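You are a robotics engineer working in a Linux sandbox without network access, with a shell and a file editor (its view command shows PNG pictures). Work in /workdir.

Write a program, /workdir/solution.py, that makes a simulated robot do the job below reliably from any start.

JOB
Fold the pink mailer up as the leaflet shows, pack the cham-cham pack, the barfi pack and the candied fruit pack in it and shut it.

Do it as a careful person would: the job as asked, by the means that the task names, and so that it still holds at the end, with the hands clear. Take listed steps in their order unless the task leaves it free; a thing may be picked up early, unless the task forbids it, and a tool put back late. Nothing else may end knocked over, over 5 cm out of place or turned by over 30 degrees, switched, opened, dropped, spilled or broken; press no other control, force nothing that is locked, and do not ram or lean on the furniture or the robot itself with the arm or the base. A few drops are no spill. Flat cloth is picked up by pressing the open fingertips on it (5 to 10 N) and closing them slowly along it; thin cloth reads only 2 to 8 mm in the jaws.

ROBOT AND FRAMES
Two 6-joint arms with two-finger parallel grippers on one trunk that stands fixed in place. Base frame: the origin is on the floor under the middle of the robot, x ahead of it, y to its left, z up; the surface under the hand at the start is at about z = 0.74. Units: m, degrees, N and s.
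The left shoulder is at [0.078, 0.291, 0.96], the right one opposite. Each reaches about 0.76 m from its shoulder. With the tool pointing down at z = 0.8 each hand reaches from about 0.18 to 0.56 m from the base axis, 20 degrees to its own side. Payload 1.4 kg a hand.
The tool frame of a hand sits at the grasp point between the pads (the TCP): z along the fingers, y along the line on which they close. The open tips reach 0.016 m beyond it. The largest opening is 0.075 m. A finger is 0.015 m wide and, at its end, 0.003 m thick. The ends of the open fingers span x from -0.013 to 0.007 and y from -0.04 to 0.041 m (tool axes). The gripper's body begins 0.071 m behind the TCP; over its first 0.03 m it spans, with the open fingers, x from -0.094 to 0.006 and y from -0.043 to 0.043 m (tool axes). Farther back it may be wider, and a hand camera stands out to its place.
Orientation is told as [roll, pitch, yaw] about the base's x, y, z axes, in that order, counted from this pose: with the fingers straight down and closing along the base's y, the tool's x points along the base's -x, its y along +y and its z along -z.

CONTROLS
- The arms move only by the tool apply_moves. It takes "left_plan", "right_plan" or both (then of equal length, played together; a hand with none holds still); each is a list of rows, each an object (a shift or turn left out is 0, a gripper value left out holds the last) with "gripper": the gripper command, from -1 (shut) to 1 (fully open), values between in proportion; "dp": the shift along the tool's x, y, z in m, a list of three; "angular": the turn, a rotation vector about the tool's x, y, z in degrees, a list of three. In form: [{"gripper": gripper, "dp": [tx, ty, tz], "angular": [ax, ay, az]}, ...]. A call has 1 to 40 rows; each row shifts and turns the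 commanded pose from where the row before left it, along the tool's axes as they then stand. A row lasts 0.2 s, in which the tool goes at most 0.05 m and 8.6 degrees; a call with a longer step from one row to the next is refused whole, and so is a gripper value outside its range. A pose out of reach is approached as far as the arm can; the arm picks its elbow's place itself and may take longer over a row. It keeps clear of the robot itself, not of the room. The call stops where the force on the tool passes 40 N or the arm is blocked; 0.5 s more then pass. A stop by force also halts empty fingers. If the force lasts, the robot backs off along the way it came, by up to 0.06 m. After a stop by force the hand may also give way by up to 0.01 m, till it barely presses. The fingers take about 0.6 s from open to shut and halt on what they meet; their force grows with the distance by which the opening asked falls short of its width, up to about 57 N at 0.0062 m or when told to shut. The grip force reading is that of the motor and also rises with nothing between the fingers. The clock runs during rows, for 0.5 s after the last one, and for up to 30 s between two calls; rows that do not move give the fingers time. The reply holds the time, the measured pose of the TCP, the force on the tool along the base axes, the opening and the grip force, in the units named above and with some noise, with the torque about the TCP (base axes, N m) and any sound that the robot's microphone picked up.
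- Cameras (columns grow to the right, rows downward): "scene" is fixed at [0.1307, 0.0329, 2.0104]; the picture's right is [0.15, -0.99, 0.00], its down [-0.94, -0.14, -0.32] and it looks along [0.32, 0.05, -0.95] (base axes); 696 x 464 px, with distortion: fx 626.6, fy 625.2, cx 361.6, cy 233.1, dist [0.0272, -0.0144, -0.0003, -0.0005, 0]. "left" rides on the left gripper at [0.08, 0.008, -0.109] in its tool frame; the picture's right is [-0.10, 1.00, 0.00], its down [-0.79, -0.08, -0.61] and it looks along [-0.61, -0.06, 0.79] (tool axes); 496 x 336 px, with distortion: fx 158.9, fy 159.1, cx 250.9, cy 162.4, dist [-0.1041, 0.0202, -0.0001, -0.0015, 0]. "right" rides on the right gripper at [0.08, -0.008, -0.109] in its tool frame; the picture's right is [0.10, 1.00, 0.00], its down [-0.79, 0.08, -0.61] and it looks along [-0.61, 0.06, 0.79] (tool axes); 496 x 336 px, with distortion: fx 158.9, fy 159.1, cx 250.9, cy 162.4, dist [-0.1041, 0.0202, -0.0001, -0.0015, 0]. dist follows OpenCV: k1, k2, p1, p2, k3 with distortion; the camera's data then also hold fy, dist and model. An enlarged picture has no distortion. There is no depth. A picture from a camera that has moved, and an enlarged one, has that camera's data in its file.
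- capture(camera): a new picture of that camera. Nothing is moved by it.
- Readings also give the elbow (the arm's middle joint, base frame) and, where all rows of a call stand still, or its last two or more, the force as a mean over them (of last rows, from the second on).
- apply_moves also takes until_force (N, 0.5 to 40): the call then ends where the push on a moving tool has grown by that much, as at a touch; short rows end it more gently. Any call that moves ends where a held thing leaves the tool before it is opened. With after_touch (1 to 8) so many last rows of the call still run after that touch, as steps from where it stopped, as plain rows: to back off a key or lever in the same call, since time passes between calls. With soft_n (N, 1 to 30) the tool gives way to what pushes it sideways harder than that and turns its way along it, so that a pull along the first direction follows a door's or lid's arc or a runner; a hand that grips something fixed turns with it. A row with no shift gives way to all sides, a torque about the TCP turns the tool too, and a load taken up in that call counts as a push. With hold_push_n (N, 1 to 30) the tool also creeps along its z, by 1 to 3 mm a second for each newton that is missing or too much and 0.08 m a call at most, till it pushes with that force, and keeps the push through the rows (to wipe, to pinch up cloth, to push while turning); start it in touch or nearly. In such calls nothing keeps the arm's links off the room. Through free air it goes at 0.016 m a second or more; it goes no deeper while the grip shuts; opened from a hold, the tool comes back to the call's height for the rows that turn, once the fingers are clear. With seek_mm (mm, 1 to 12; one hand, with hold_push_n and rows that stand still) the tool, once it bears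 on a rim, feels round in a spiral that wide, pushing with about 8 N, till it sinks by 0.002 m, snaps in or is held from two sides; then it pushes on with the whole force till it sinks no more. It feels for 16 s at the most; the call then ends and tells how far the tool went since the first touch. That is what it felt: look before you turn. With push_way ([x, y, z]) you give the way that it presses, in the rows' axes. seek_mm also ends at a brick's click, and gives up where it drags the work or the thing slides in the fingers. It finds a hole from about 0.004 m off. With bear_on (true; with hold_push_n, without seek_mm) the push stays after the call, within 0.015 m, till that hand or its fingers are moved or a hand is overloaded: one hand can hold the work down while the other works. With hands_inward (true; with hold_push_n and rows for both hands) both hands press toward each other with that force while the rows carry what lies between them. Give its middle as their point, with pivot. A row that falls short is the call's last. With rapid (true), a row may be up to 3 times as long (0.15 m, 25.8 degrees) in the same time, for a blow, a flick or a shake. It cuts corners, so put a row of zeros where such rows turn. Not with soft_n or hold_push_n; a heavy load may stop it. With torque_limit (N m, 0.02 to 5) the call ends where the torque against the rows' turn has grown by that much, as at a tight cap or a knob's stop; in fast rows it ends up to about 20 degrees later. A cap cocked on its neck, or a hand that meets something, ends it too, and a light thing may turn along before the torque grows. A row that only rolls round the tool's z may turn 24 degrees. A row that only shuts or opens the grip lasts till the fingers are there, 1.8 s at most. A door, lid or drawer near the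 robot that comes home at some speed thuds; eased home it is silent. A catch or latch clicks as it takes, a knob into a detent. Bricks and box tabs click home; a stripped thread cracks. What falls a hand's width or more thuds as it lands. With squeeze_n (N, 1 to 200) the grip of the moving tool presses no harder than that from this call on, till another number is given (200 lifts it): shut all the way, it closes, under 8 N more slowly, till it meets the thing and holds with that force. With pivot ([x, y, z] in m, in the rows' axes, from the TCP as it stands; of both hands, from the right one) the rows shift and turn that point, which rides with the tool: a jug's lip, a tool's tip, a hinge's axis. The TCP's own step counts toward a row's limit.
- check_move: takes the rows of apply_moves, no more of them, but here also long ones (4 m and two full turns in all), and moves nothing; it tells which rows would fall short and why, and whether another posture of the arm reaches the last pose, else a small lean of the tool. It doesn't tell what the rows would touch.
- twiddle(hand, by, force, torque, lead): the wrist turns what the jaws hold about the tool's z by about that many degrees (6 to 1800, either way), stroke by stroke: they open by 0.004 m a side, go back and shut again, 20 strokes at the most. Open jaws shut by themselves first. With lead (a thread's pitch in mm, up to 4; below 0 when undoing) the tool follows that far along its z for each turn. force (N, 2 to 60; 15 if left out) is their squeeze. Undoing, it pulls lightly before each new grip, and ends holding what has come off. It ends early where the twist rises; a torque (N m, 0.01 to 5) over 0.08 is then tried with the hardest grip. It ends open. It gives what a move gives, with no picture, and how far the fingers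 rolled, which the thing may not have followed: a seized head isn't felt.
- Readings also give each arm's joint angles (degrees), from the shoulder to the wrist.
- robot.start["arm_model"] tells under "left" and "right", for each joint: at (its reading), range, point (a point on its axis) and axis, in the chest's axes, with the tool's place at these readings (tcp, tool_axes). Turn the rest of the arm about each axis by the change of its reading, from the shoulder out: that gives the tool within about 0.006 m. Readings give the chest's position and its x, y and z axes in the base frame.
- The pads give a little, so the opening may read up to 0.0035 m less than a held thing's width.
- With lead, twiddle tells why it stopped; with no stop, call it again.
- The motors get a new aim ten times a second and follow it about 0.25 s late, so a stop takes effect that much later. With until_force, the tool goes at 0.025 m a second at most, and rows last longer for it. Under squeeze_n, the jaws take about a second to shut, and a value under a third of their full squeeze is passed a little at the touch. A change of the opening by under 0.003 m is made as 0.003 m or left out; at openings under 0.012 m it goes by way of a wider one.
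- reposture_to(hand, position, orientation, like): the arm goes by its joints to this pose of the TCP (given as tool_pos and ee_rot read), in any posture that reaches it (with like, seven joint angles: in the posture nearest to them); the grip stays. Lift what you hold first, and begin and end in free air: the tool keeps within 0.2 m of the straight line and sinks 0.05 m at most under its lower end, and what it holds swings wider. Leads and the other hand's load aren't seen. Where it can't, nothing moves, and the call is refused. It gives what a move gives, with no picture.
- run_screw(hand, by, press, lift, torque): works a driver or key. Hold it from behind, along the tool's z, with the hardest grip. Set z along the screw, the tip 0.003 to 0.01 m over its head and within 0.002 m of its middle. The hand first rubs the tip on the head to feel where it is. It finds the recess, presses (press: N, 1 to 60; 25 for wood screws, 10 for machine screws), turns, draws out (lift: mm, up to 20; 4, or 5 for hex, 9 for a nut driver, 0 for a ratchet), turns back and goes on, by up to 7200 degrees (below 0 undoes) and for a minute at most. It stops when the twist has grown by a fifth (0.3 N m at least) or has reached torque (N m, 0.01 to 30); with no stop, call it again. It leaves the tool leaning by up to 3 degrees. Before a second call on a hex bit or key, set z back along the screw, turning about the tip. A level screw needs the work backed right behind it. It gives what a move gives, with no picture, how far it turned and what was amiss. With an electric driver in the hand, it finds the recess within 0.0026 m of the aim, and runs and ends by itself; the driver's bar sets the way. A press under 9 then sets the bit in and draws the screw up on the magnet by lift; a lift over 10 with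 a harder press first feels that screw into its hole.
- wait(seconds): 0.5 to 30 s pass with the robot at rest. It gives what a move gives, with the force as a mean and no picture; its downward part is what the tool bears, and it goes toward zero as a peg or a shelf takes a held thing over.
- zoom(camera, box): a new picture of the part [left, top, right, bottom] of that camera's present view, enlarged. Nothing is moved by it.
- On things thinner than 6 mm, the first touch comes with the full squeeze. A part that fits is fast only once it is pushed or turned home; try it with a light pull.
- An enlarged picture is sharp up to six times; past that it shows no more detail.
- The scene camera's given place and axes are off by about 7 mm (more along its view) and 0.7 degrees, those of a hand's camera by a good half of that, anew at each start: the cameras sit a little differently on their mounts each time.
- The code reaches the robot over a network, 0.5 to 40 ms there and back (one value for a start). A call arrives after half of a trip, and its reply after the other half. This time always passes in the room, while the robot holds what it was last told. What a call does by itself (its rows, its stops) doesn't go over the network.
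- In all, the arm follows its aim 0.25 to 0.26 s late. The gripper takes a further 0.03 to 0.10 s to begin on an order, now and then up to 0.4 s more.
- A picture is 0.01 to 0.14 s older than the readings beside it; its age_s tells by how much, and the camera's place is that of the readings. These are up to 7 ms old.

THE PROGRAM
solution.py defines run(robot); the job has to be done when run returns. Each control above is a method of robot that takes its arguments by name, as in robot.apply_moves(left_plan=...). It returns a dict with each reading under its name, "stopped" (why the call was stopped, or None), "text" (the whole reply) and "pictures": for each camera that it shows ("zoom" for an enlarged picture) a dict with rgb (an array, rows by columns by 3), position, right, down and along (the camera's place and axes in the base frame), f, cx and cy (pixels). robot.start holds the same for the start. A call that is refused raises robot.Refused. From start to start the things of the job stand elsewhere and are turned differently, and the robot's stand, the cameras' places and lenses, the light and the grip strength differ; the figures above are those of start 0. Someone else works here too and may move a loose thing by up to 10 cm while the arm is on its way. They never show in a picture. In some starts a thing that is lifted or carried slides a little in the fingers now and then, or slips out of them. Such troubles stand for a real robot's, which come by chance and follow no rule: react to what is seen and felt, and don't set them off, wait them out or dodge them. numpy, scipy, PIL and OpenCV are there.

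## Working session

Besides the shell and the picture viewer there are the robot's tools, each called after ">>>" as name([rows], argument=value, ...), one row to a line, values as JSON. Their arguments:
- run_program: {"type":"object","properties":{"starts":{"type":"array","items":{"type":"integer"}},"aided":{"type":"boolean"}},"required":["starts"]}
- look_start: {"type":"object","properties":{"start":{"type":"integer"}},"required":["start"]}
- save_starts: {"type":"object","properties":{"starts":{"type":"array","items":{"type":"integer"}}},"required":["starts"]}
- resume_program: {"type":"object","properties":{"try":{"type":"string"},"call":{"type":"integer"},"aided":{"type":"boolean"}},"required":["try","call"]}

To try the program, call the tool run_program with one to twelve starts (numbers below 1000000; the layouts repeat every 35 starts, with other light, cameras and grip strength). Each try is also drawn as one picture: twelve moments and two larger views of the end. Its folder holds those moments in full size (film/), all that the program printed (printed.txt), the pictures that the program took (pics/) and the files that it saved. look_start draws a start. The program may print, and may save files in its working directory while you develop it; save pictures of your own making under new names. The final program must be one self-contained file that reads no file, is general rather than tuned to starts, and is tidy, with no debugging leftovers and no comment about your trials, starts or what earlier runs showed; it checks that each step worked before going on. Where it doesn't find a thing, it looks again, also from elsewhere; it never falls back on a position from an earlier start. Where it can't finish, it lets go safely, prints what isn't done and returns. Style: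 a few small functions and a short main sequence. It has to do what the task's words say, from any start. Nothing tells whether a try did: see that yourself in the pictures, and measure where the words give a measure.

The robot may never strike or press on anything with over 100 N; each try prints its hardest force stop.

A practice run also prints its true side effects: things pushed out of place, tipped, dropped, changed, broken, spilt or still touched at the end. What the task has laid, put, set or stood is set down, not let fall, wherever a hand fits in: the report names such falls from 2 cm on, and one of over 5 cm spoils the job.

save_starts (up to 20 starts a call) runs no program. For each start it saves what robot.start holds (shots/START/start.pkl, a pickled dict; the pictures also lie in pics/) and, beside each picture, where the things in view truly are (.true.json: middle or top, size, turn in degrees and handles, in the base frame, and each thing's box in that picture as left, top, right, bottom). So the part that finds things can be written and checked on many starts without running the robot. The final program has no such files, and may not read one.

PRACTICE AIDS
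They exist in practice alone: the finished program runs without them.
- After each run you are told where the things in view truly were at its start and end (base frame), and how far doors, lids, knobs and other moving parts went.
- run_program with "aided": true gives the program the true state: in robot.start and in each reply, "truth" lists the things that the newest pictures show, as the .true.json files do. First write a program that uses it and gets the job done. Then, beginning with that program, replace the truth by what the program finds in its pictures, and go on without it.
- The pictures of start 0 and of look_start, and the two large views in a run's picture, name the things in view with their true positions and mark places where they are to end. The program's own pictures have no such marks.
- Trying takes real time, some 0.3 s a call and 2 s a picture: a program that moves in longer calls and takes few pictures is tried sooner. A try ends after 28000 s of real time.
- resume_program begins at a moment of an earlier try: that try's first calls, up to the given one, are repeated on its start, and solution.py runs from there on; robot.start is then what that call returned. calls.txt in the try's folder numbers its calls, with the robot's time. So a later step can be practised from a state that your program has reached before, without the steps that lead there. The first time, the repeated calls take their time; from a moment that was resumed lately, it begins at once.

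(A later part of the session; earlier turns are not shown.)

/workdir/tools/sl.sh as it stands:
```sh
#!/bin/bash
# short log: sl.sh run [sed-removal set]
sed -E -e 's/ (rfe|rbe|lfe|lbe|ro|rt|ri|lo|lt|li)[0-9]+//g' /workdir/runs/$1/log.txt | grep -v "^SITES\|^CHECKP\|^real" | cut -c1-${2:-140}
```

```bash
cd /workdir && tools/sl.sh 080_start53 170 | grep -v "attempt\|logged" | sed 's/ rw.*//'
```

```text
LOOK #330 agreed 0.92 [449 -14 y-90] moved [1.5 0.  1. ] err [1.5 0.  1. ] L33/33 T78/76 cpu0.5  chamin[ 3. 13. 15.]y-177 barfin[-32.   8.  37.]y-179 candin[47.  9. 37.]y
TRY tuck_in
#331 t734 tuck_in:1958 r[21 -40 183] e[-1 -1 -1] r0 w0.0 l[-23 25 127] e[-4 -4 -8] r1 w0.0 | [449 -12 y-91] F90 B91 L33 T76
#332 t735 tuck_in:1960 r[21 -40 146] e[-1 0 0] r1 w0.0 | [449 -12 y-91] F90 B91 L33 T76
#333 t738 tuck_in:1962 r[24 -40 98] e[7 10 1] r3 w0.0 | [460 -14 y-86] F90 B90 L31 T95
#334 t740 tuck_in:1964 l[-20 15 130] e[0 22 14] r5 w0.0 | [459 -13 y-84] F90 B90 L31 T90
#335 t741 tuck_in:1966 r[25 -55 76] e[12 -3 -14] r4 w0.0 l[-19 1 119] e[2 9 7] r2 w0.0 | [458 -13 y-80] F90 B90 L45 T83
#336 t742 tuck_in:1966 r[27 -56 72] e[13 -3 -14] r4 w0.0 l[-18 -2 117] e[2 9 7] r2 w0.0 | [458 -12 y-80] F90 B90 L47 T83
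#337 t743 tuck_in:1966 r[26 -57 67] e[13 -3 -14] r4 w0.0 l[-18 -4 114] e[2 10 7] r2 w0.0 | [458 -12 y-80] F90 B90 L49 T83
#338 t744 tuck_in:1966 r[26 -57 65] e[13 -1 -11] r4 w0.0 l[-18 -4 114] e[3 11 10] r3 w0.0 | [458 -12 y-80] F90 B90 L50 T84
#339 t745 tuck_in:1966 r[24 -56 66] e[12 3 -6] r3 w0.0 l[-18 -5 113] e[3 14 12] r4 w0.0 | [460 -11 y-79] F91 B90 L50 T84
#340 t746 tuck_in:1966 r[24 -56 66] e[11 6 -1] r3 w0.0 l[-16 -5 113] e[4 17 15] r4 w0.0 | [461 -9 y-77] F91 B90 L50 T85
#341 t747 tuck_in:1966 r[25 -55 66] e[11 8 4] r3 w0.0 l[-14 -5 113] e[5 20 18] r5 w0.0 | [462 -7 y-77] F91 B91 L50 T85
#342 t748 tuck_in:1967 r[25 -69 61] e[4 -4 -7] r2 w0.0 l[-14 -11 103] e[3 12 13] r3 w0.0 | [458 -6 y-76] F91 B91 L59 T68
#343 t749 tuck_in:1968 r[53 -90 96] e[0 2 2] r1 w0.0 l[-16 -14 102] e[2 9 11] r2 w0.0 | [458 -6 y-75] F91 B91 L61 T62
#344 t752 tuck_in:1969 l[-17 -22 70] e[3 7 6] r2 w0.0 | [458 -6 y-75] F91 B91 L86 T53
#345 t754 tuck_in:1970 l[-20 -27 126] e[0 2 2] r0 w0.0 | [458 -6 y-75] F91 B91 L53 T60
LOOK #348 agreed 0.98 [459 -6 y-76] moved [-8.  10.  14.1] err [ 0.5  0.7 -0.2] L50/50 T62/60 cpu0.6  chamin[ 5. 13. 15.]y-179 barfin[-29.  10.  37.]y177 candin[45.  8. 3
TRY tuck_in
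#349 t765 tuck_in:1958 r[20 -62 162] e[0 -1 0] r0 w0.0 l[-21 15 124] e[-2 0 -5] r1 w0.0 | [458 -6 y-75] F91 B91 L50 T60
#350 t766 tuck_in:1960 r[19 -63 123] e[-1 -2 -1] r0 w0.0 | [458 -6 y-75] F91 B91 L50 T60
#351 t769 tuck_in:1962 r[16 -52 103] e[6 13 6] r4 w0.0 | [483 1 y-66] F91 B91 L60 T75
#352 t770 tuck_in:1964 l[-23 -20 117] e[0 0 1] r0 w0.0 | [483 1 y-66] F91 B91 L60 T75
#353 t771 tuck_in:1966 r[16 -61 88] e[6 6 -3] r2 w0.0 l[-28 -31 107] e[-5 -8 -6] r2 w0.0 | [483 1 y-66] F91 B91 L65 T75
#354 t772 tuck_in:1966 r[17 -61 85] e[7 7 -1] r2 w0.0 l[-28 -34 105] e[-4 -9 -5] r2 w0.0 | [483 1 y-66] F91 B91 L67 T75
#355 t773 tuck_in:1966 r[17 -62 82] e[8 8 1] r3 w0.0 l[-29 -36 102] e[-5 -8 -4] r3 w0.0 | [483 1 y-66] F91 B91 L68 T75
#356 t774 tuck_in:1966 r[18 -62 77] e[8 8 0] r3 w0.0 l[-30 -38 99] e[-5 -8 -5] r3 w0.0 | [483 1 y-66] F91 B91 L71 T75
#357 t775 tuck_in:1966 r[18 -63 73] e[9 8 2] r3 w0.0 l[-29 -40 96] e[-4 -7 -5] r2 w0.0 | [483 1 y-66] F91 B91 L73 T75
#358 t776 tuck_in:1966 r[18 -62 70] e[8 9 3] r3 w0.0 l[-30 -41 93] e[-5 -6 -5] r2 w0.0 | [483 1 y-66] F91 B91 L75 T76
#359 t777 tuck_in:1966 r[18 -63 67] e[9 9 5] r3 w0.0 l[-30 -43 91] e[-4 -6 -4] r2 w0.0 | [483 1 y-66] F91 B91 L77 T76
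#360 t778 tuck_in:1967 r[17 -75 68] e[0 1 1] r1 w0.0 l[-33 -47 83] e[-8 -9 -8] r3 w0.0 | [483 1 y-66] F91 B91 L81 T75
#361 t780 tuck_in:1968 r[53 -99 96] e[2 2 2] r1 w0.0 l[-33 -48 83] e[-7 -10 -8] r3 w0.0 | [483 1 y-66] F91 B91 L81 T75
#362 t782 tuck_in:1969 l[-20 -38 70] e[6 7 6] r2 w0.0 | [483 1 y-66] F91 B91 L86 T48
#363 t785 tuck_in:1970 l[-26 -44 125] e[1 0 1] r0 w0.0 | [483 1 y-66] F91 B91 L52 T60
LOOK #366 agreed 0.98 [484 1 y-68] moved [-0.2 26.   8.1] err [ 0.8  1.6 -1.2] L53/52 T64/60 cpu0.6  chamin[ 4. 14. 15.]y-179 barfin[-30.  11.  37.]y177 candin[44.  9. 37
TRY tuck_in
#367 t796 tuck_in:1958 r[18 -64 157] e[-1 -1 1] r0 w0.0 l[-20 15 128] e[-1 -1 -1] r1 w0.0 | [483 1 y-66] F91 B91 L52 T60
#368 t797 tuck_in:1960 r[18 -63 119] e[-1 -1 1] r0 w0.0 | [483 1 y-66] F91 B91 L52 T60
#369 t800 tuck_in:1962 r[17 -50 103] e[3 10 6] r2 w0.0 | [503 9 y-61] F91 B91 L64 T73
#370 t801 tuck_in:1964 l[-23 -16 116] e[-1 1 0] r0 w0.0 | [503 9 y-61] F91 B91 L64 T73
#371 t802 tuck_in:1966 r[15 -59 89] e[2 4 -1] r1 w0.0 l[-28 -30 105] e[-6 -10 -7] r3 w0.0 | [503 9 y-61] F91 B91 L66 T76
#372 t803 tuck_in:1966 r[16 -61 83] e[3 3 -3] r1 w0.0 l[-28 -32 103] e[-6 -9 -7] r3 w0.0 | [503 9 y-61] F91 B91 L68 T78
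#373 t804 tuck_in:1966 r[17 -60 81] e[4 5 0] r1 w0.0 l[-28 -33 100] e[-6 -8 -7] r3 w0.0 | [503 9 y-61] F91 B91 L70 T79
#374 t805 tuck_in:1966 r[17 -61 76] e[4 5 0] r1 w0.0 l[-29 -36 97] e[-7 -9 -6] r3 w0.0 | [503 9 y-61] F91 B91 L72 T79
#375 t806 tuck_in:1966 r[17 -61 73] e[4 6 1] r2 w0.0 l[-29 -38 95] e[-6 -8 -6] r2 w0.0 | [503 9 y-61] F91 B91 L73 T79
#376 t807 tuck_in:1966 r[16 -62 68] e[3 6 1] r2 w0.0 l[-28 -39 93] e[-5 -7 -5] r2 w0.0 | [503 9 y-61] F91 B91 L75 T82
#377 t808 tuck_in:1966 r[18 -62 63] e[4 6 1] r2 w0.0 l[-27 -40 91] e[-5 -6 -4] r2 w0.0 | [503 10 y-61] F91 B91 L76 T84
#378 t809 tuck_in:1967 r[22 -71 68] e[1 2 1] r1 w0.0 l[-30 -45 79] e[-8 -9 -12] r3 w0.0 | [503 10 y-61] F91 B91 L82 T70
#379 t811 tuck_in:1968 r[59 -95 95] e[2 1 1] r1 w0.0 l[-30 -45 79] e[-8 -9 -12] r3 w0.0 | [503 10 y-61] F91 B91 L83 T70
#380 t814 tuck_in:1969 l[-19 -37 70] e[5 5 6] r2 w0.0 | [503 10 y-61] F91 B91 L86 T49
#381 t816 tuck_in:1970 l[-24 -40 125] e[-1 2 1] r1 w0.0 | [503 10 y-61] F91 B91 L53 T60
LOOK #384 agreed 0.99 [504 11 y-61] moved [-2.  22.5  6.8] err [ 0.1  1.8 -0.3] L54/53 T62/60 cpu0.5  chamin[ 5. 14. 15.]y-178 barfin[-29.  10.  37.]y178 candin[45.  8. 3
TRY tuck_in
#385 t827 tuck_in:1958 r[21 -64 156] e[1 -1 0] r0 w0.0 l[-21 15 127] e[-1 -1 -1] r0 w0.0 | [503 10 y-61] F91 B91 L53 T60
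#386 t828 tuck_in:1960 r[20 -65 117] e[0 -2 -1] r0 w0.0 | [503 10 y-61] F91 B91 L53 T60
#387 t831 tuck_in:1962 r[19 -51 102] e[4 8 5] r2 w0.0 | [520 21 y-54] F91 B91 L64 T75
#388 t832 tuck_in:1964 l[-21 -15 115] e[0 0 -1] r0 w0.0 | [520 21 y-54] F91 B91 L64 T75
#389 t833 tuck_in:1966 r[19 -58 90] e[5 3 -1] r1 w0.0 l[-26 -28 105] e[-5 -9 -7] r3 w0.0 | [520 21 y-54] F91 B91 L66 T77
#390 t834 tuck_in:1966 r[19 -59 86] e[5 4 1] r2 w0.0 l[-28 -30 102] e[-6 -9 -8] r3 w0.0 | [520 21 y-54] F91 B91 L68 T78
#391 t835 tuck_in:1966 r[21 -59 83] e[7 4 1] r2 w0.0 l[-28 -31 99] e[-6 -8 -7] r2 w0.0 | [520 21 y-54] F91 B91 L70 T78
#392 t836 tuck_in:1966 r[21 -60 78] e[7 4 2] r2 w0.0 l[-28 -34 98] e[-6 -8 -6] r3 w0.0 | [520 21 y-54] F91 B91 L71 T79
#393 t837 tuck_in:1966 r[20 -61 72] e[6 4 0] r2 w0.0 l[-28 -35 95] e[-5 -8 -6] r2 w0.0 | [520 21 y-54] F91 B91 L73 T81
#394 t838 tuck_in:1966 r[19 -60 68] e[6 5 1] r2 w0.0 l[-29 -37 91] e[-6 -7 -6] r2 w0.0 | [520 21 y-54] F91 B91 L75 T82
#395 t839 tuck_in:1966 r[20 -61 64] e[7 5 1] r2 w0.0 l[-29 -37 87] e[-6 -5 -7] r2 w0.0 | [520 21 y-54] F91 B91 L78 T82
#396 t840 tuck_in:1967 r[21 -70 67] e[0 0 0] r1 w0.0 l[-30 -42 80] e[-7 -8 -10] r3 w0.0 | [520 21 y-54] F91 B91 L82 T72
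#397 t842 tuck_in:1968 r[57 -95 92] e[1 -2 -2] r1 w0.0 l[-30 -42 80] e[-7 -8 -11] r3 w0.0 | [520 21 y-54] F91 B91 L82 T72
#398 t845 tuck_in:1969 l[-20 -37 70] e[4 3 6] r1 w0.0 | [520 21 y-54] F91 B91 L86 T49
#399 t847 tuck_in:1970 l[-23 -38 126] e[1 2 2] r1 w0.0 | [520 21 y-54] F91 B91 L53 T60
LOOK #402 agreed 0.98 [522 23 y-54] moved [-2.  21.5  7.2] err [-0.7  3.2  0.4] L54/53 T60/60 cpu0.5  chamin[ 5. 13. 15.]y-178 barfin[-29.  10.  37.]y178 candin[44.  9. 3
TRY tuck_in
FAILED tuck_in Failed the right hand cannot reach [482. -31. 940.]
#403 t854 release:954 l[-245 43 189] e[0 1 -1] r0 w20.0 | [520 21 y-54] F91 B91 L53 T60
#404 t856 release:955 l[-249 37 230] e[1 1 2] r1 w20.0 | [520 21 y-54] F91 B91 L53 T60
#405 t857 release:956 l[-249 37 230] e[1 1 2] r1 w20.0 | [520 21 y-54] F91 B91 L53 T60
#406 t858 release:954 r[103 -211 191] e[0 0 1] r0 w20.0 | [520 21 y-54] F91 B91 L53 T60
#407 t859 release:955 r[99 -218 229] e[1 0 -1] r0 w20.0 | [520 21 y-54] F91 B91 L53 T60
#408 t860 release:956 r[109 -226 230] e[0 0 1] r1 w20.0 | [520 21 y-54] F91 B91 L53 T60
LOOK #411 agreed 0.98 [520 21 y-55] moved [ 0.5 -2.8 -1.6] err [-0.1  0.4 -1.2] L53/53 T62/60 cpu0.5  chamin[ 5. 13. 15.]y-178 barfin[-29.  10.  37.]y178 candin[44.  9. 3
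GIVEN UP 411 the lid does not stay shut | run:1933 > shut_lid:1977 > shut_lid:1759
#412 t863 release:954 l[-258 51 192] e[0 0 0] r0 w20.0 | [520 21 y-54] F91 B91 L53 T60
#413 t865 release:955 l[-262 45 232] e[1 1 2] r1 w20.0 | [520 21 y-54] F91 B91 L53 T60
#414 t865 release:956 l[-262 45 232] e[1 1 2] r1 w20.0 | [520 21 y-54] F91 B91 L53 T60
#415 t866 release:954 r[88 -205 187] e[-2 -2 -2] r1 w20.0 | [520 21 y-54] F91 B91 L53 T60
#416 t868 release:955 r[84 -210 229] e[-1 0 1] r1 w20.0 | [520 21 y-54] F91 B91 L53 T60
#417 t869 release:956 r[109 -228 230] e[0 0 1] r0 w20.0 | [520 21 y-54] F91 B91 L53 T60
```

```bash
cd /workdir; ls; wc -l src/*.py; ls dev tools; cat tools/build.sh
```

```text
__pycache__
dev
old
pics
runs
shots
solution.py
src
start0
tools
view
  402 src/a_core.py
  137 src/b_model.py
  152 src/c_sight.py
  132 src/d_calib.py
  189 src/e_work.py
  241 src/f_packs.py
  368 src/g_fold.py
  155 src/h_lid.py
 1776 total
dev:
e1.py
e10.py
e11.py
e12.py
e13.py
e14.py
e15.py
e16.py
e17.py
e18.py
e19.py
e2.py
e20.py
e21.py
e22.py
e23.py
e24.py
e25.py
e26.py
e27.py
e28.py
e29.py
e3.py
e30.py
e31.py
e32.py
e33.py
e34.py
e35.py
e36.py
e37.py
e38.py
e4.py
e5.py
e6.py
e7.py
e8.py
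e9.py
hooks.py
kin.py
lib0.py
lid.py
lid2.py
p1.py
pack.py
side.py
two.py
x.py
x1.py
x2.py

tools:
a1.py
a2.py
brief.sh
build.sh
c1.py
c2.py
c3.py
c4.py
col.py
col2.py
dry.py
ed.py
geo.py
hp.py
jumps.py
k1.py
last.sh
lk.py
lw.py
maps.py
maps2.py
mm.py
mont.py
off.py
p1.py
pry.py
pw.py
rect.py
rs.py
s2.py
s3.py
sl.sh
summ.py
sv.py
t0.py
t1.py
t2.py
t3.py
t4.py
t5.py
t6.py
t7.py
t8.py
t9.py
#!/bin/bash
# build.sh <exp files>: dev build
cd /workdir; cat src/*.py dev/hooks.py "$@" > solution.py; python3 -m py_compile solution.py
```

```bash
cd /workdir; cat src/h_lid.py; cat dev/hooks.py
```

```text
# ---------------------------------------------------------------- the lid

LID_SITE = on_table(462, -10, -89)


def on_wing(box, s, angle, back=0):
    return box.bent({("wing", s): angle}).panel(("wing", s)) @ aim([s * 108, 167, 1.5], [-s, -0.8, 0], -Y) @ pose(-back * Z)


def across_wing(box, s, u, front, opening):
    """Station with the jaws across a wing's crease, one finger in front of the wing and one behind the lid."""
    return box.frame @ aim([s * u, front + opening / 2, 116], [-s, 0, -0.8], -Z), (), opening


def crease_wings(work):
    """Grip both wings, carry the mailer out by them, swing each past square, then pinch both flat onto the lid."""
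    rig, box = work.rig, work.box
    there = Box(LID_SITE, box.angles)
    sides = {hand: -hand.side for hand in rig.hands}

    def both(stations, **options):
        rig.move({hand: stations(s) for hand, s in sides.items()}, **options)

    start = {s: box.angles["wing", s] for s in (1, -1)}
    rig.travel({hand: on_wing(box, s, start[s], 50) for hand, s in sides.items()}, grip=dict.fromkeys(sides, 40))
    take_card(rig, {hand: on_wing(box, s, start[s]) for hand, s in sides.items()})
    both(lambda s: [on_wing(Box(blend(box.frame, there.frame, share), box.angles), s, start[s] + share * (80 - start[s]))
                    for share in np.linspace(0, 1, 9)[1:]], step=10, rest=2)
    work.box = there
    for swings in ((0, 14, 28), (14, 0, -14, -28)):
        both(lambda s: [on_wing(there, s, 90 + s * swing) for swing in swings], step=12, rest=1)
        rig.robot.wait(seconds=7)
    both(lambda s: [on_wing(there, s, angle) for angle in (80 - 15 * s, 70)], step=15)
    rig.grip(dict.fromkeys(sides, 24), rest=2)
    both(lambda s: [on_wing(there, s, 70, 35), pose(there.way(s * 35 * X)) @ on_wing(there, s, 60, 35),
                    across_wing(there, s, 120, 20, 38)], rest=1)
    both(lambda s: [across_wing(there, s, *at) for at in ((92, 20, 38), (76, 20, 38), (62, 21, 36), (50, 24, 32))], step=6, rest=1)
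    both(lambda s: across_wing(there, s, 48, 45, 9), step=4, rest=7)
    both(lambda s: [across_wing(there, s, *at) for at in ((50, 24, 32), (76, 20, 38), (130, 20, 38))], step=10)


def fold_wings(work):
    """Crease the lid's wings so that they stand square to it."""
    for _ in range(3):
        work.perform({("wing", 1): 93, ("wing", -1): 93, "lid": 0}, crease_wings)
        if min(work.box.angles["wing", s] for s in (1, -1)) > 78:
            return
    raise Failed("the lid's wings do not stay folded")


def on_flap(box, angle, back=0):
    return box.bent({"flap": angle}).panel("flap") @ aim([51, 240, 1.5], [-slope(70), -1, 0], Y) @ pose(-back * Z)


def astride(box, middle, pitch, opening, load):
    """Station with the jaws across the lid's front edge; their middle and the load are given along v and z."""
    return box.frame @ pose([12, *middle], rot(pitch * X) @ aim(Z, [-slope(42), 0, -1], X)[:3, :3]), box.way([0, *load]), opening


def crease_flap(work):
    """Grip the flap from the side and bend it square; it springs back by almost half."""
    rig, box, hand = work.rig, work.box, work.rig.right
    there, start = Box(LID_SITE, box.angles), box.angles["flap"]
    rig.travel({hand: pose(box.way(15 * X)) @ on_flap(box, start + 8, 45)}, grip={hand: 44})
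    take_card(rig, {hand: [on_flap(box, start + 4, 35), on_flap(box, start)]})
    rig.move({hand: on_flap(there, start)}, step=10)
    work.box = there
    rig.move({hand: [(on_flap(there, angle), -5 * Z) for angle in np.linspace(start, 96, 6)]}, step=8, rest=2)
    rig.robot.wait(seconds=7)
    rig.move({hand: [on_flap(there, 80), on_flap(there, 60)]}, step=12)
    rig.grip({hand: 24}, rest=2)
    rig.move({hand: on_flap(there, 60, 70)})


def fold_flap(work):
    """Crease the tuck flap."""
    for _ in range(3):
        work.perform({"flap": 56, "lid": 0}, crease_flap)
        if work.box.angles["flap"] > 40:
            return
    raise Failed("the flap does not stay folded")


def tuck_in(work):
    """Push the flap past square with the front fingertip, wedge it against the lid and lead it in behind the front wall."""
    rig, box, hand = work.rig, work.box, work.rig.right
    start = box.angles["lid"]

    def spot(lid, flap, name, along):
        return box.bent({"lid": lid, "flap": flap}).local([0, along, 0], name)[1:]

    def pushing(lid, flap, force):
        opening, pitch = min(75, 48 + start), start / 2
        middle = polar(spot(lid, flap, "flap", 250) + [0, 3], opening / 2, pitch)
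        return astride(box, middle, pitch, opening, polar((0, 0), force, 1.3 * start - 90))

    def wedging(lid, flap, on_flap_at, on_lid_at, load):
        front, back = spot(lid, flap, "flap", 209 + on_flap_at), spot(lid, flap, "lid", 209 - on_lid_at)
        return astride(box, (front + back) / 2, np.degrees(np.arctan2(*(back - front)[::-1])), np.linalg.norm(back - front), load)

    def pressing(lid, pitch, opening, force):
        return astride(box, polar(spot(lid, 90, "lid", 172.5), -opening / 2, pitch), pitch, opening, (-1, -force))

    first, _, opening = pushing(start, box.angles["flap"], 0)
    lids = np.minimum(start + np.array([0, 6, 10, 11, 12]), [90, 50, 46, 45, 45])
    flaps = np.interp([0, 0.31, 0.59, 0.81, 1], [0, 1], [box.angles["flap"] + 2, 112])
    rig.travel({hand: [over(first, 200), raised(first, 55)]}, grip={hand: opening})
    rig.move({hand: raised(first, 12)}, step=12)
    rig.move({hand: [pushing(*at) for at in zip(lids, flaps, (0, 1.8, 3.5, 3.5, 3))]}, step=5, rest=1)
    rig.move({hand: [wedging(*at) for at in (
        (16, 112, 42, 22, (-1.2, -3.5)), (22, 112, 42, 24, (-2, -4)), (30, 112, 41, 26, (-1.8, -4)),
        (42, 112, 40, 28, (-1.2, -4.2)), (48, 112, 40, 28, (-1.1, -4.2)), (54, 112, 40, 28, (-1, -4.2)),
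        (62, 112, 38, 30, (-1, -4.2)), (70, 110, 33, 36, (-1, -4.2))) if at[0] > lids[-1]]}, step=4, rest=1)
    rig.move({hand: [pressing(*at) for at in ((72, 12, 46, 5), (74, -12, 48, 5.5), (82, -12, 48, 6), (90, -12, 48, 9))]},
             step=5, rest=3)
    rig.back_off([hand], up=60)


def press_lid(work):
    """Press the lid home near its front edge."""
    rig, hand = work.rig, work.rig.right
    spot = lowest(lean(work.box.frame, [8, -28, 61], 1, 22, 0, X))
    rig.travel({hand: [over(spot, 140), raised(spot, 45)]}, grip={hand: 0})
    rig.move({hand: [(spot, -2 * Z), (spot, -10 * Z)]}, step=6, rest=10)
    rig.back_off([hand], up=50)


def shut_lid(work):
    """Shut the lid with its wings and flap inside the walls."""
    for _ in range(5):
        work.attempt(tuck_in if work.box.angles["lid"] < 66 else press_lid)
        work.box = work.box.bent({("wing", 1): 92, ("wing", -1): 92})
        work.look({"lid": 88, "flap": 88})
        if work.box.angles["lid"] > 86:
            return
    raise Failed("the lid does not stay shut")


# ---------------------------------------------------------------- the job

STEPS = [make_room, fold_front, fold_ears, fold_right_side, fold_left_side, pack_all, fold_wings, fold_flap, shut_lid]


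def run(robot):
    rig, steps = Rig(robot), list(STEPS)
    try:
        work = Work(rig)
        while steps:
            steps[0](work)
            steps.pop(0)
    except (Failed, robot.Refused) as error:
        release(rig)
        print(f"Stopped: {error}. Not done:", ", ".join(step.__name__.replace("_", " ") for step in steps))


# ---- dev hooks
import pickle, json, time, os, builtins, traceback, sys
np.set_printoptions(precision=1, suppress=True, linewidth=200)
_log = open('log.txt', 'w') if 'NOLOG' not in globals() else None
def log(*a, **k):
    builtins.print(*[round(float(x), 2) if isinstance(x, (float, np.floating)) else x for x in a], **k, file=_log, flush=True)
SHORT = {'front wall': 'F', 'back wall': 'B', 'lid': 'L', 'tuck flap': 'T'}
NAMES = {'front wall': 'front', 'back wall': 'back', 'lid': 'lid', 'tuck flap': 'flap'}
for _s, _k in (('left', -1), ('right', 1)):
    for _n, _m, _c in (('front ear', 'front ear', 'fe'), ('back ear', 'back ear', 'be'), ('lid wing', 'wing', 'w'), ('outer wall', 'outer', 'o'), ('wall top', 'top', 't'), ('inner wall', 'inner', 'i')):
        NAMES[f'{_s} {_n}'] = (_m, _k); SHORT[f'{_s} {_n}'] = _s[0] + _c
KEY = {NAMES[n]: SHORT[n] for n in NAMES}
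class G: work = None; spy = None; shift = np.eye(4); looks = 0; first = {}
class Spy:
    """counts calls, keeps truth"""
    def __init__(s, robot, n=0):
        s._r = robot; s.start = robot.start; s.Refused = robot.Refused; s.n = n; s.truth = {}; s.fresh = {}; s.clock = 0; s.force = {}; s.note(robot.start); G.spy = s
    def note(s, r):
        if r.get('truth'): s.fresh = {t['name'].replace('pink mailer ', ''): t for t in r['truth']}; s.truth.update(s.fresh)
        s.clock = r.get('clock', s.clock)
        for h in ('left', 'right'): s.force[h] = np.array(r.get(h + '_ft_force', s.force.get(h, np.zeros(3))))
        if r.get('stopped'): log('  STOP', s.n, r['stopped'][:90], '|', tr() if s.truth else '')
        for line in r.get('text', '').split('\n'):
            if any(w in line.lower() for w in ('sound', 'click', 'thud', 'short', 'heard')): log('  TEXT', s.n, line[:260])
    def __getattr__(s, name):
        if name.startswith('_'): raise AttributeError(name)
        def f(**k):
            try: r = getattr(s._r, name)(**k)
            except s.Refused as e:
                log('  REFUSED', s.n, str(e)[:300]); raise
            s.n += 1; s.note(r); return r
        return f
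def true_frame(t): return on_table(t['centre'][0]*1000, t['centre'][1]*1000, t['yaw'])
def tbox(t=None, f=None):
    t, f = t or G.spy.truth, f or t or G.spy.fresh
    if 'pink mailer' not in t: return None
    m = t['pink mailer']; yaw = [m['yaw']]
    for n, off in (('back wall', 0), ('front wall', 180), ('right outer wall', -90), ('left outer wall', 90)):
        if n in f and 'pink mailer' in f: yaw.append(m['yaw'] + wrap(np.degrees(np.arctan2(f[n]['axis'][1], f[n]['axis'][0])) - off - m['yaw']))
    return Box(G.shift @ on_table(m['centre'][0]*1000, m['centre'][1]*1000, np.mean(yaw)), {NAMES[n]: v['now'] for n, v in t.items() if n in NAMES})
def diff(a, b, m=360): e = inverse(b) @ a; return np.r_[e[:2, 3], (angle_of(e) + m/2) % m - m/2]
def xy(f): return f'[{f[0,3]:.0f} {f[1,3]:.0f} y{angle_of(f):.0f}]'
def angs(b): return ' '.join(f'{KEY[n]}{a:.0f}' for n, a in b.angles.items() if n in KEY and abs(a) > 0.6)
def tr():
    b = tbox()
    if b is None: return ''
    m = G.spy.truth['pink mailer']
    return f"{xy(b.frame)}{'' if m['tilt'] == 0 else ' t%d' % m['tilt']} " + angs(b)
def tpacks():
    b = tbox(); out = ''
    for n, t in G.spy.truth.items():
        if 'pack' in n:
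            p = place(G.shift, np.array(t['centre']) * 1000); l = place(inverse(b.frame), p)
            out += f" {n[:4]}" + (f"in{l.round()}y{wrap(t['yaw'] - angle_of(b.frame)):.0f}" if abs(l[0]) < 90 and abs(l[1]) < 60 else f"{p.round()}y{t['yaw']:.0f}") + (f"t{t['tilt']}" if t['tilt'] else '')
    return out
def caller():
    f = sys._getframe(2)
    while f.f_code.co_name in ('travel', 'grip', 'back_off', 'both', '<genexpr>', '<dictcomp>', '_move'): f = f.f_back
    return f'{f.f_code.co_name}:{f.f_lineno}'
_move0 = Rig.move
def _move(rig, plans, *a, **k):
    try: return _move0(rig, plans, *a, **k)
    finally:
        if G.work is not None:
            out = f'#{G.spy.n} t{G.spy.clock:.0f} {caller()} '; box = (tbox() or G.work.box).frame
            for h in plans:
                p = h.tips()[:3, 3]; e = p - h.tips(h.goal)[:3, 3]
                out += f'{h.name[0]}{place(inverse(box), p).round().astype(int).tolist()} e{(e @ box[:3, :3]).round().astype(int).tolist()} r{gap(h.tips(), h.tips(h.goal))[1]:.0f} w{h.width:.1f} '.replace(',', '')
            log(out + '| ' + tr())
Rig.move = _move
def pack_view(v):
    return v.lens, cv2.imencode('.jpg', v.rgb, [1, 96, cv2.IMWRITE_JPEG_SAMPLING_FACTOR, cv2.IMWRITE_JPEG_SAMPLING_FACTOR_444])[1], v.hand.name, v.q, v.frame, v.hand.gain
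def unpack_view(lens, jpg, name, q, frame, gain):
    import types
    v = View(dict(lens, rgb=cv2.imdecode(jpg, 1)), types.SimpleNamespace(name=name, q=q, tips=lambda q: frame, mount=np.eye(4), gain=gain)); v.name = name; return v
_view0 = View.__init__
def _view(v, picture, *a):
    _view0(v, picture, *a); v.rgb = np.ascontiguousarray(np.asarray(picture['rgb'])[..., :3]).astype(np.uint8)
View.__init__ = _view
def dump(kind, views, **more):
    if _log is None: return
    pickle.dump(dict(views=[pack_view(v) for v in views], truth=G.spy.truth, fresh=G.spy.fresh, shift=G.shift, **more), open(f'{kind}_{G.spy.n:03d}.pkl', 'wb'))
def undump(path):
    d = pickle.load(open(path, 'rb')); d['views'] = [unpack_view(*v) for v in d['views'] if v[2] != 'scene']; return d
_fit0 = fit_box
def fit_box(views, box, names=(), *a, **k):
    t0 = time.process_time(); found, agreed = _fit0(views, box, names, *a, **k)
    if _log:
        b = tbox(); dump('look', views, frame=box.frame, angles=box.angles, names=names)
        log(f'LOOK #{G.spy.n} agreed {agreed:.2f} {xy(found.frame)} moved', diff(found.frame, box.frame), *(['err', diff(found.frame, b.frame)] if b else []),
            *[f'{KEY[n]}{found.angles[n]:.0f}' + (f'/{b.angles[n]:.0f}' if b else '') for n in names], f'cpu{time.process_time() - t0:.1f}', tpacks() if b else '')
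    return found, agreed
_fitp0 = fit_pack
def fit_pack(views, pack, frame, *a, **k):
    found, agreed = _fitp0(views, pack, frame, *a, **k)
    if _log:
        t = G.spy.truth.get(pack.name)
        if len(views) < 10: dump('pack', views, frame=frame, name=pack.name)
        log(f'PACK #{G.spy.n} {pack.name[:5]} agreed {agreed:.2f} {xy(found)}', *(['err', diff(found, G.shift @ true_frame(t), 90)] if t else []))
    return found, agreed
_attempt0 = Work.attempt
def _attempt(work, action, *a, **k):
    def logged(*a):
        try: return action(*a)
        except Exception as e: log('FAILED', action.__name__, type(e).__name__, str(e)[:200]); raise
    if action.__name__ != 'travel': log('TRY', action.__name__, *[x.name if hasattr(x, 'name') else xy(x) if getattr(x, 'shape', 0) == (4, 4) else x for x in a[:2]])
    return _attempt0(work, logged, *a, **k)
Work.attempt = _attempt
_cal0 = calibrate
def calibrate(rig):
    blank, views = _cal0(rig)
    if _log:
        if 'pink mailer' in G.spy.truth: G.shift = np.eye(4); G.shift = blank @ inverse(tbox().frame)
        log('CAL', xy(blank), 'shift', diff(G.shift @ on_table(400, 0, 0), on_table(400, 0, 0)), 't', G.spy.clock, [h.offsets for h in rig.hands])
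    return blank, views
def save(work, tag):
    rig = work.rig
    d = {k: v for k, v in work.__dict__.items() if k not in ('rig', 'box', 'loose', 'views', 'packed')}
    pk = lambda ps: [{k: v for k, v in p.__dict__.items() if k not in ('colour', 'shaded')} for p in ps]
    pickle.dump(dict(n=G.spy.n, truth=G.spy.truth, shift=G.shift, hands=[h.__dict__ for h in rig.hands], rig={k: v for k, v in rig.__dict__.items() if k not in ('left', 'right', 'hands', 'robot')},
                     work=d, box=(work.box.frame, work.box.angles), loose=pk(work.loose), views=[pack_view(v) for v in work.views]), open(f'ck_{tag}.pkl', 'wb'))
    log('CHECKPOINT', tag, 'call', G.spy.n, 't', G.spy.clock, f'cpu{time.process_time():.0f}')
def load_rig(robot, d):
    rig = Rig.__new__(Rig); rig.__dict__.update(d['rig']); rig.hands = (Hand.__new__(Hand), Hand.__new__(Hand))
    for h, v in zip(rig.hands, d['hands']): h.__dict__.update(v); h.gain = v.get('gain', d['rig'].get('gains', {}).get(h.name, 1))
    rig.left, rig.right = rig.hands; rig.robot = Spy(robot, d['n']); rig.robot.truth = dict(d['truth'], **rig.robot.truth); G.shift = d['shift']
    return rig
def load(robot, path):
    d = pickle.load(open('/workdir/runs/' + path, 'rb'))
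    work = Work.__new__(Work); work.__dict__.update(d['work']); work.rig = load_rig(robot, d); work.box = Box(*d['box']); work.views = [unpack_view(*v) for v in d['views'] if v[2] != 'scene']
    work.loose = []
    if 'edge' in d['work']: work.brink = GRID[..., 0] <= work.edge + 10
    for p in packs():
        for v in d['loose']:
            if v['name'] == p.name: p.frame = v['frame']; work.loose.append(p)
    G.work = work
    return work
def sites(work): return f'edge {GRID[0,work.brink[0],0].max()-10} front {xy(work.front_site)} ear {xy(work.ear_site)} tray {xy(work.tray_site)} turn {work.turning_centre[:2].round()}'
def rebase(work, n):
    G.spy.n = n
    for h in work.rig.hands:
        h.read(work.rig.robot.start); h.goal, h.command, h.doubt, h.opening = h.q.copy(), h.reading, 1.0, h.width; h.lead, h.load = np.zeros((2, 6))
RESUME, UNTIL = None, None
def run(robot):
    t0 = time.time(); names = [s.__name__ for s in STEPS]; steps = list(STEPS); rig = None
    try:
        if RESUME:
            work = load(robot, f'{RESUME[0]}/ck_{RESUME[1]}.pkl'); steps = steps[names.index(RESUME[1]):]; rig = work.rig
        else:
            rig = Rig(Spy(robot)); G.work = work = Work(rig)
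        log('SITES', sites(work))
        for step in steps:
            save(work, step.__name__)
            if step.__name__ == UNTIL: break
            step(work)
        log('END', G.spy.clock, tr(), tpacks() if tbox() else '')
    except (Failed, robot.Refused) as e:
        log('GIVEN UP', G.spy.n, e, '|', ' > '.join(f'{f.name}:{f.lineno}' for f in traceback.extract_tb(e.__traceback__))); release(rig); print('given up:', e)
    except Exception: log(traceback.format_exc()); print('crash')
    log('real', time.time() - t0, 'cpu', time.process_time())
```

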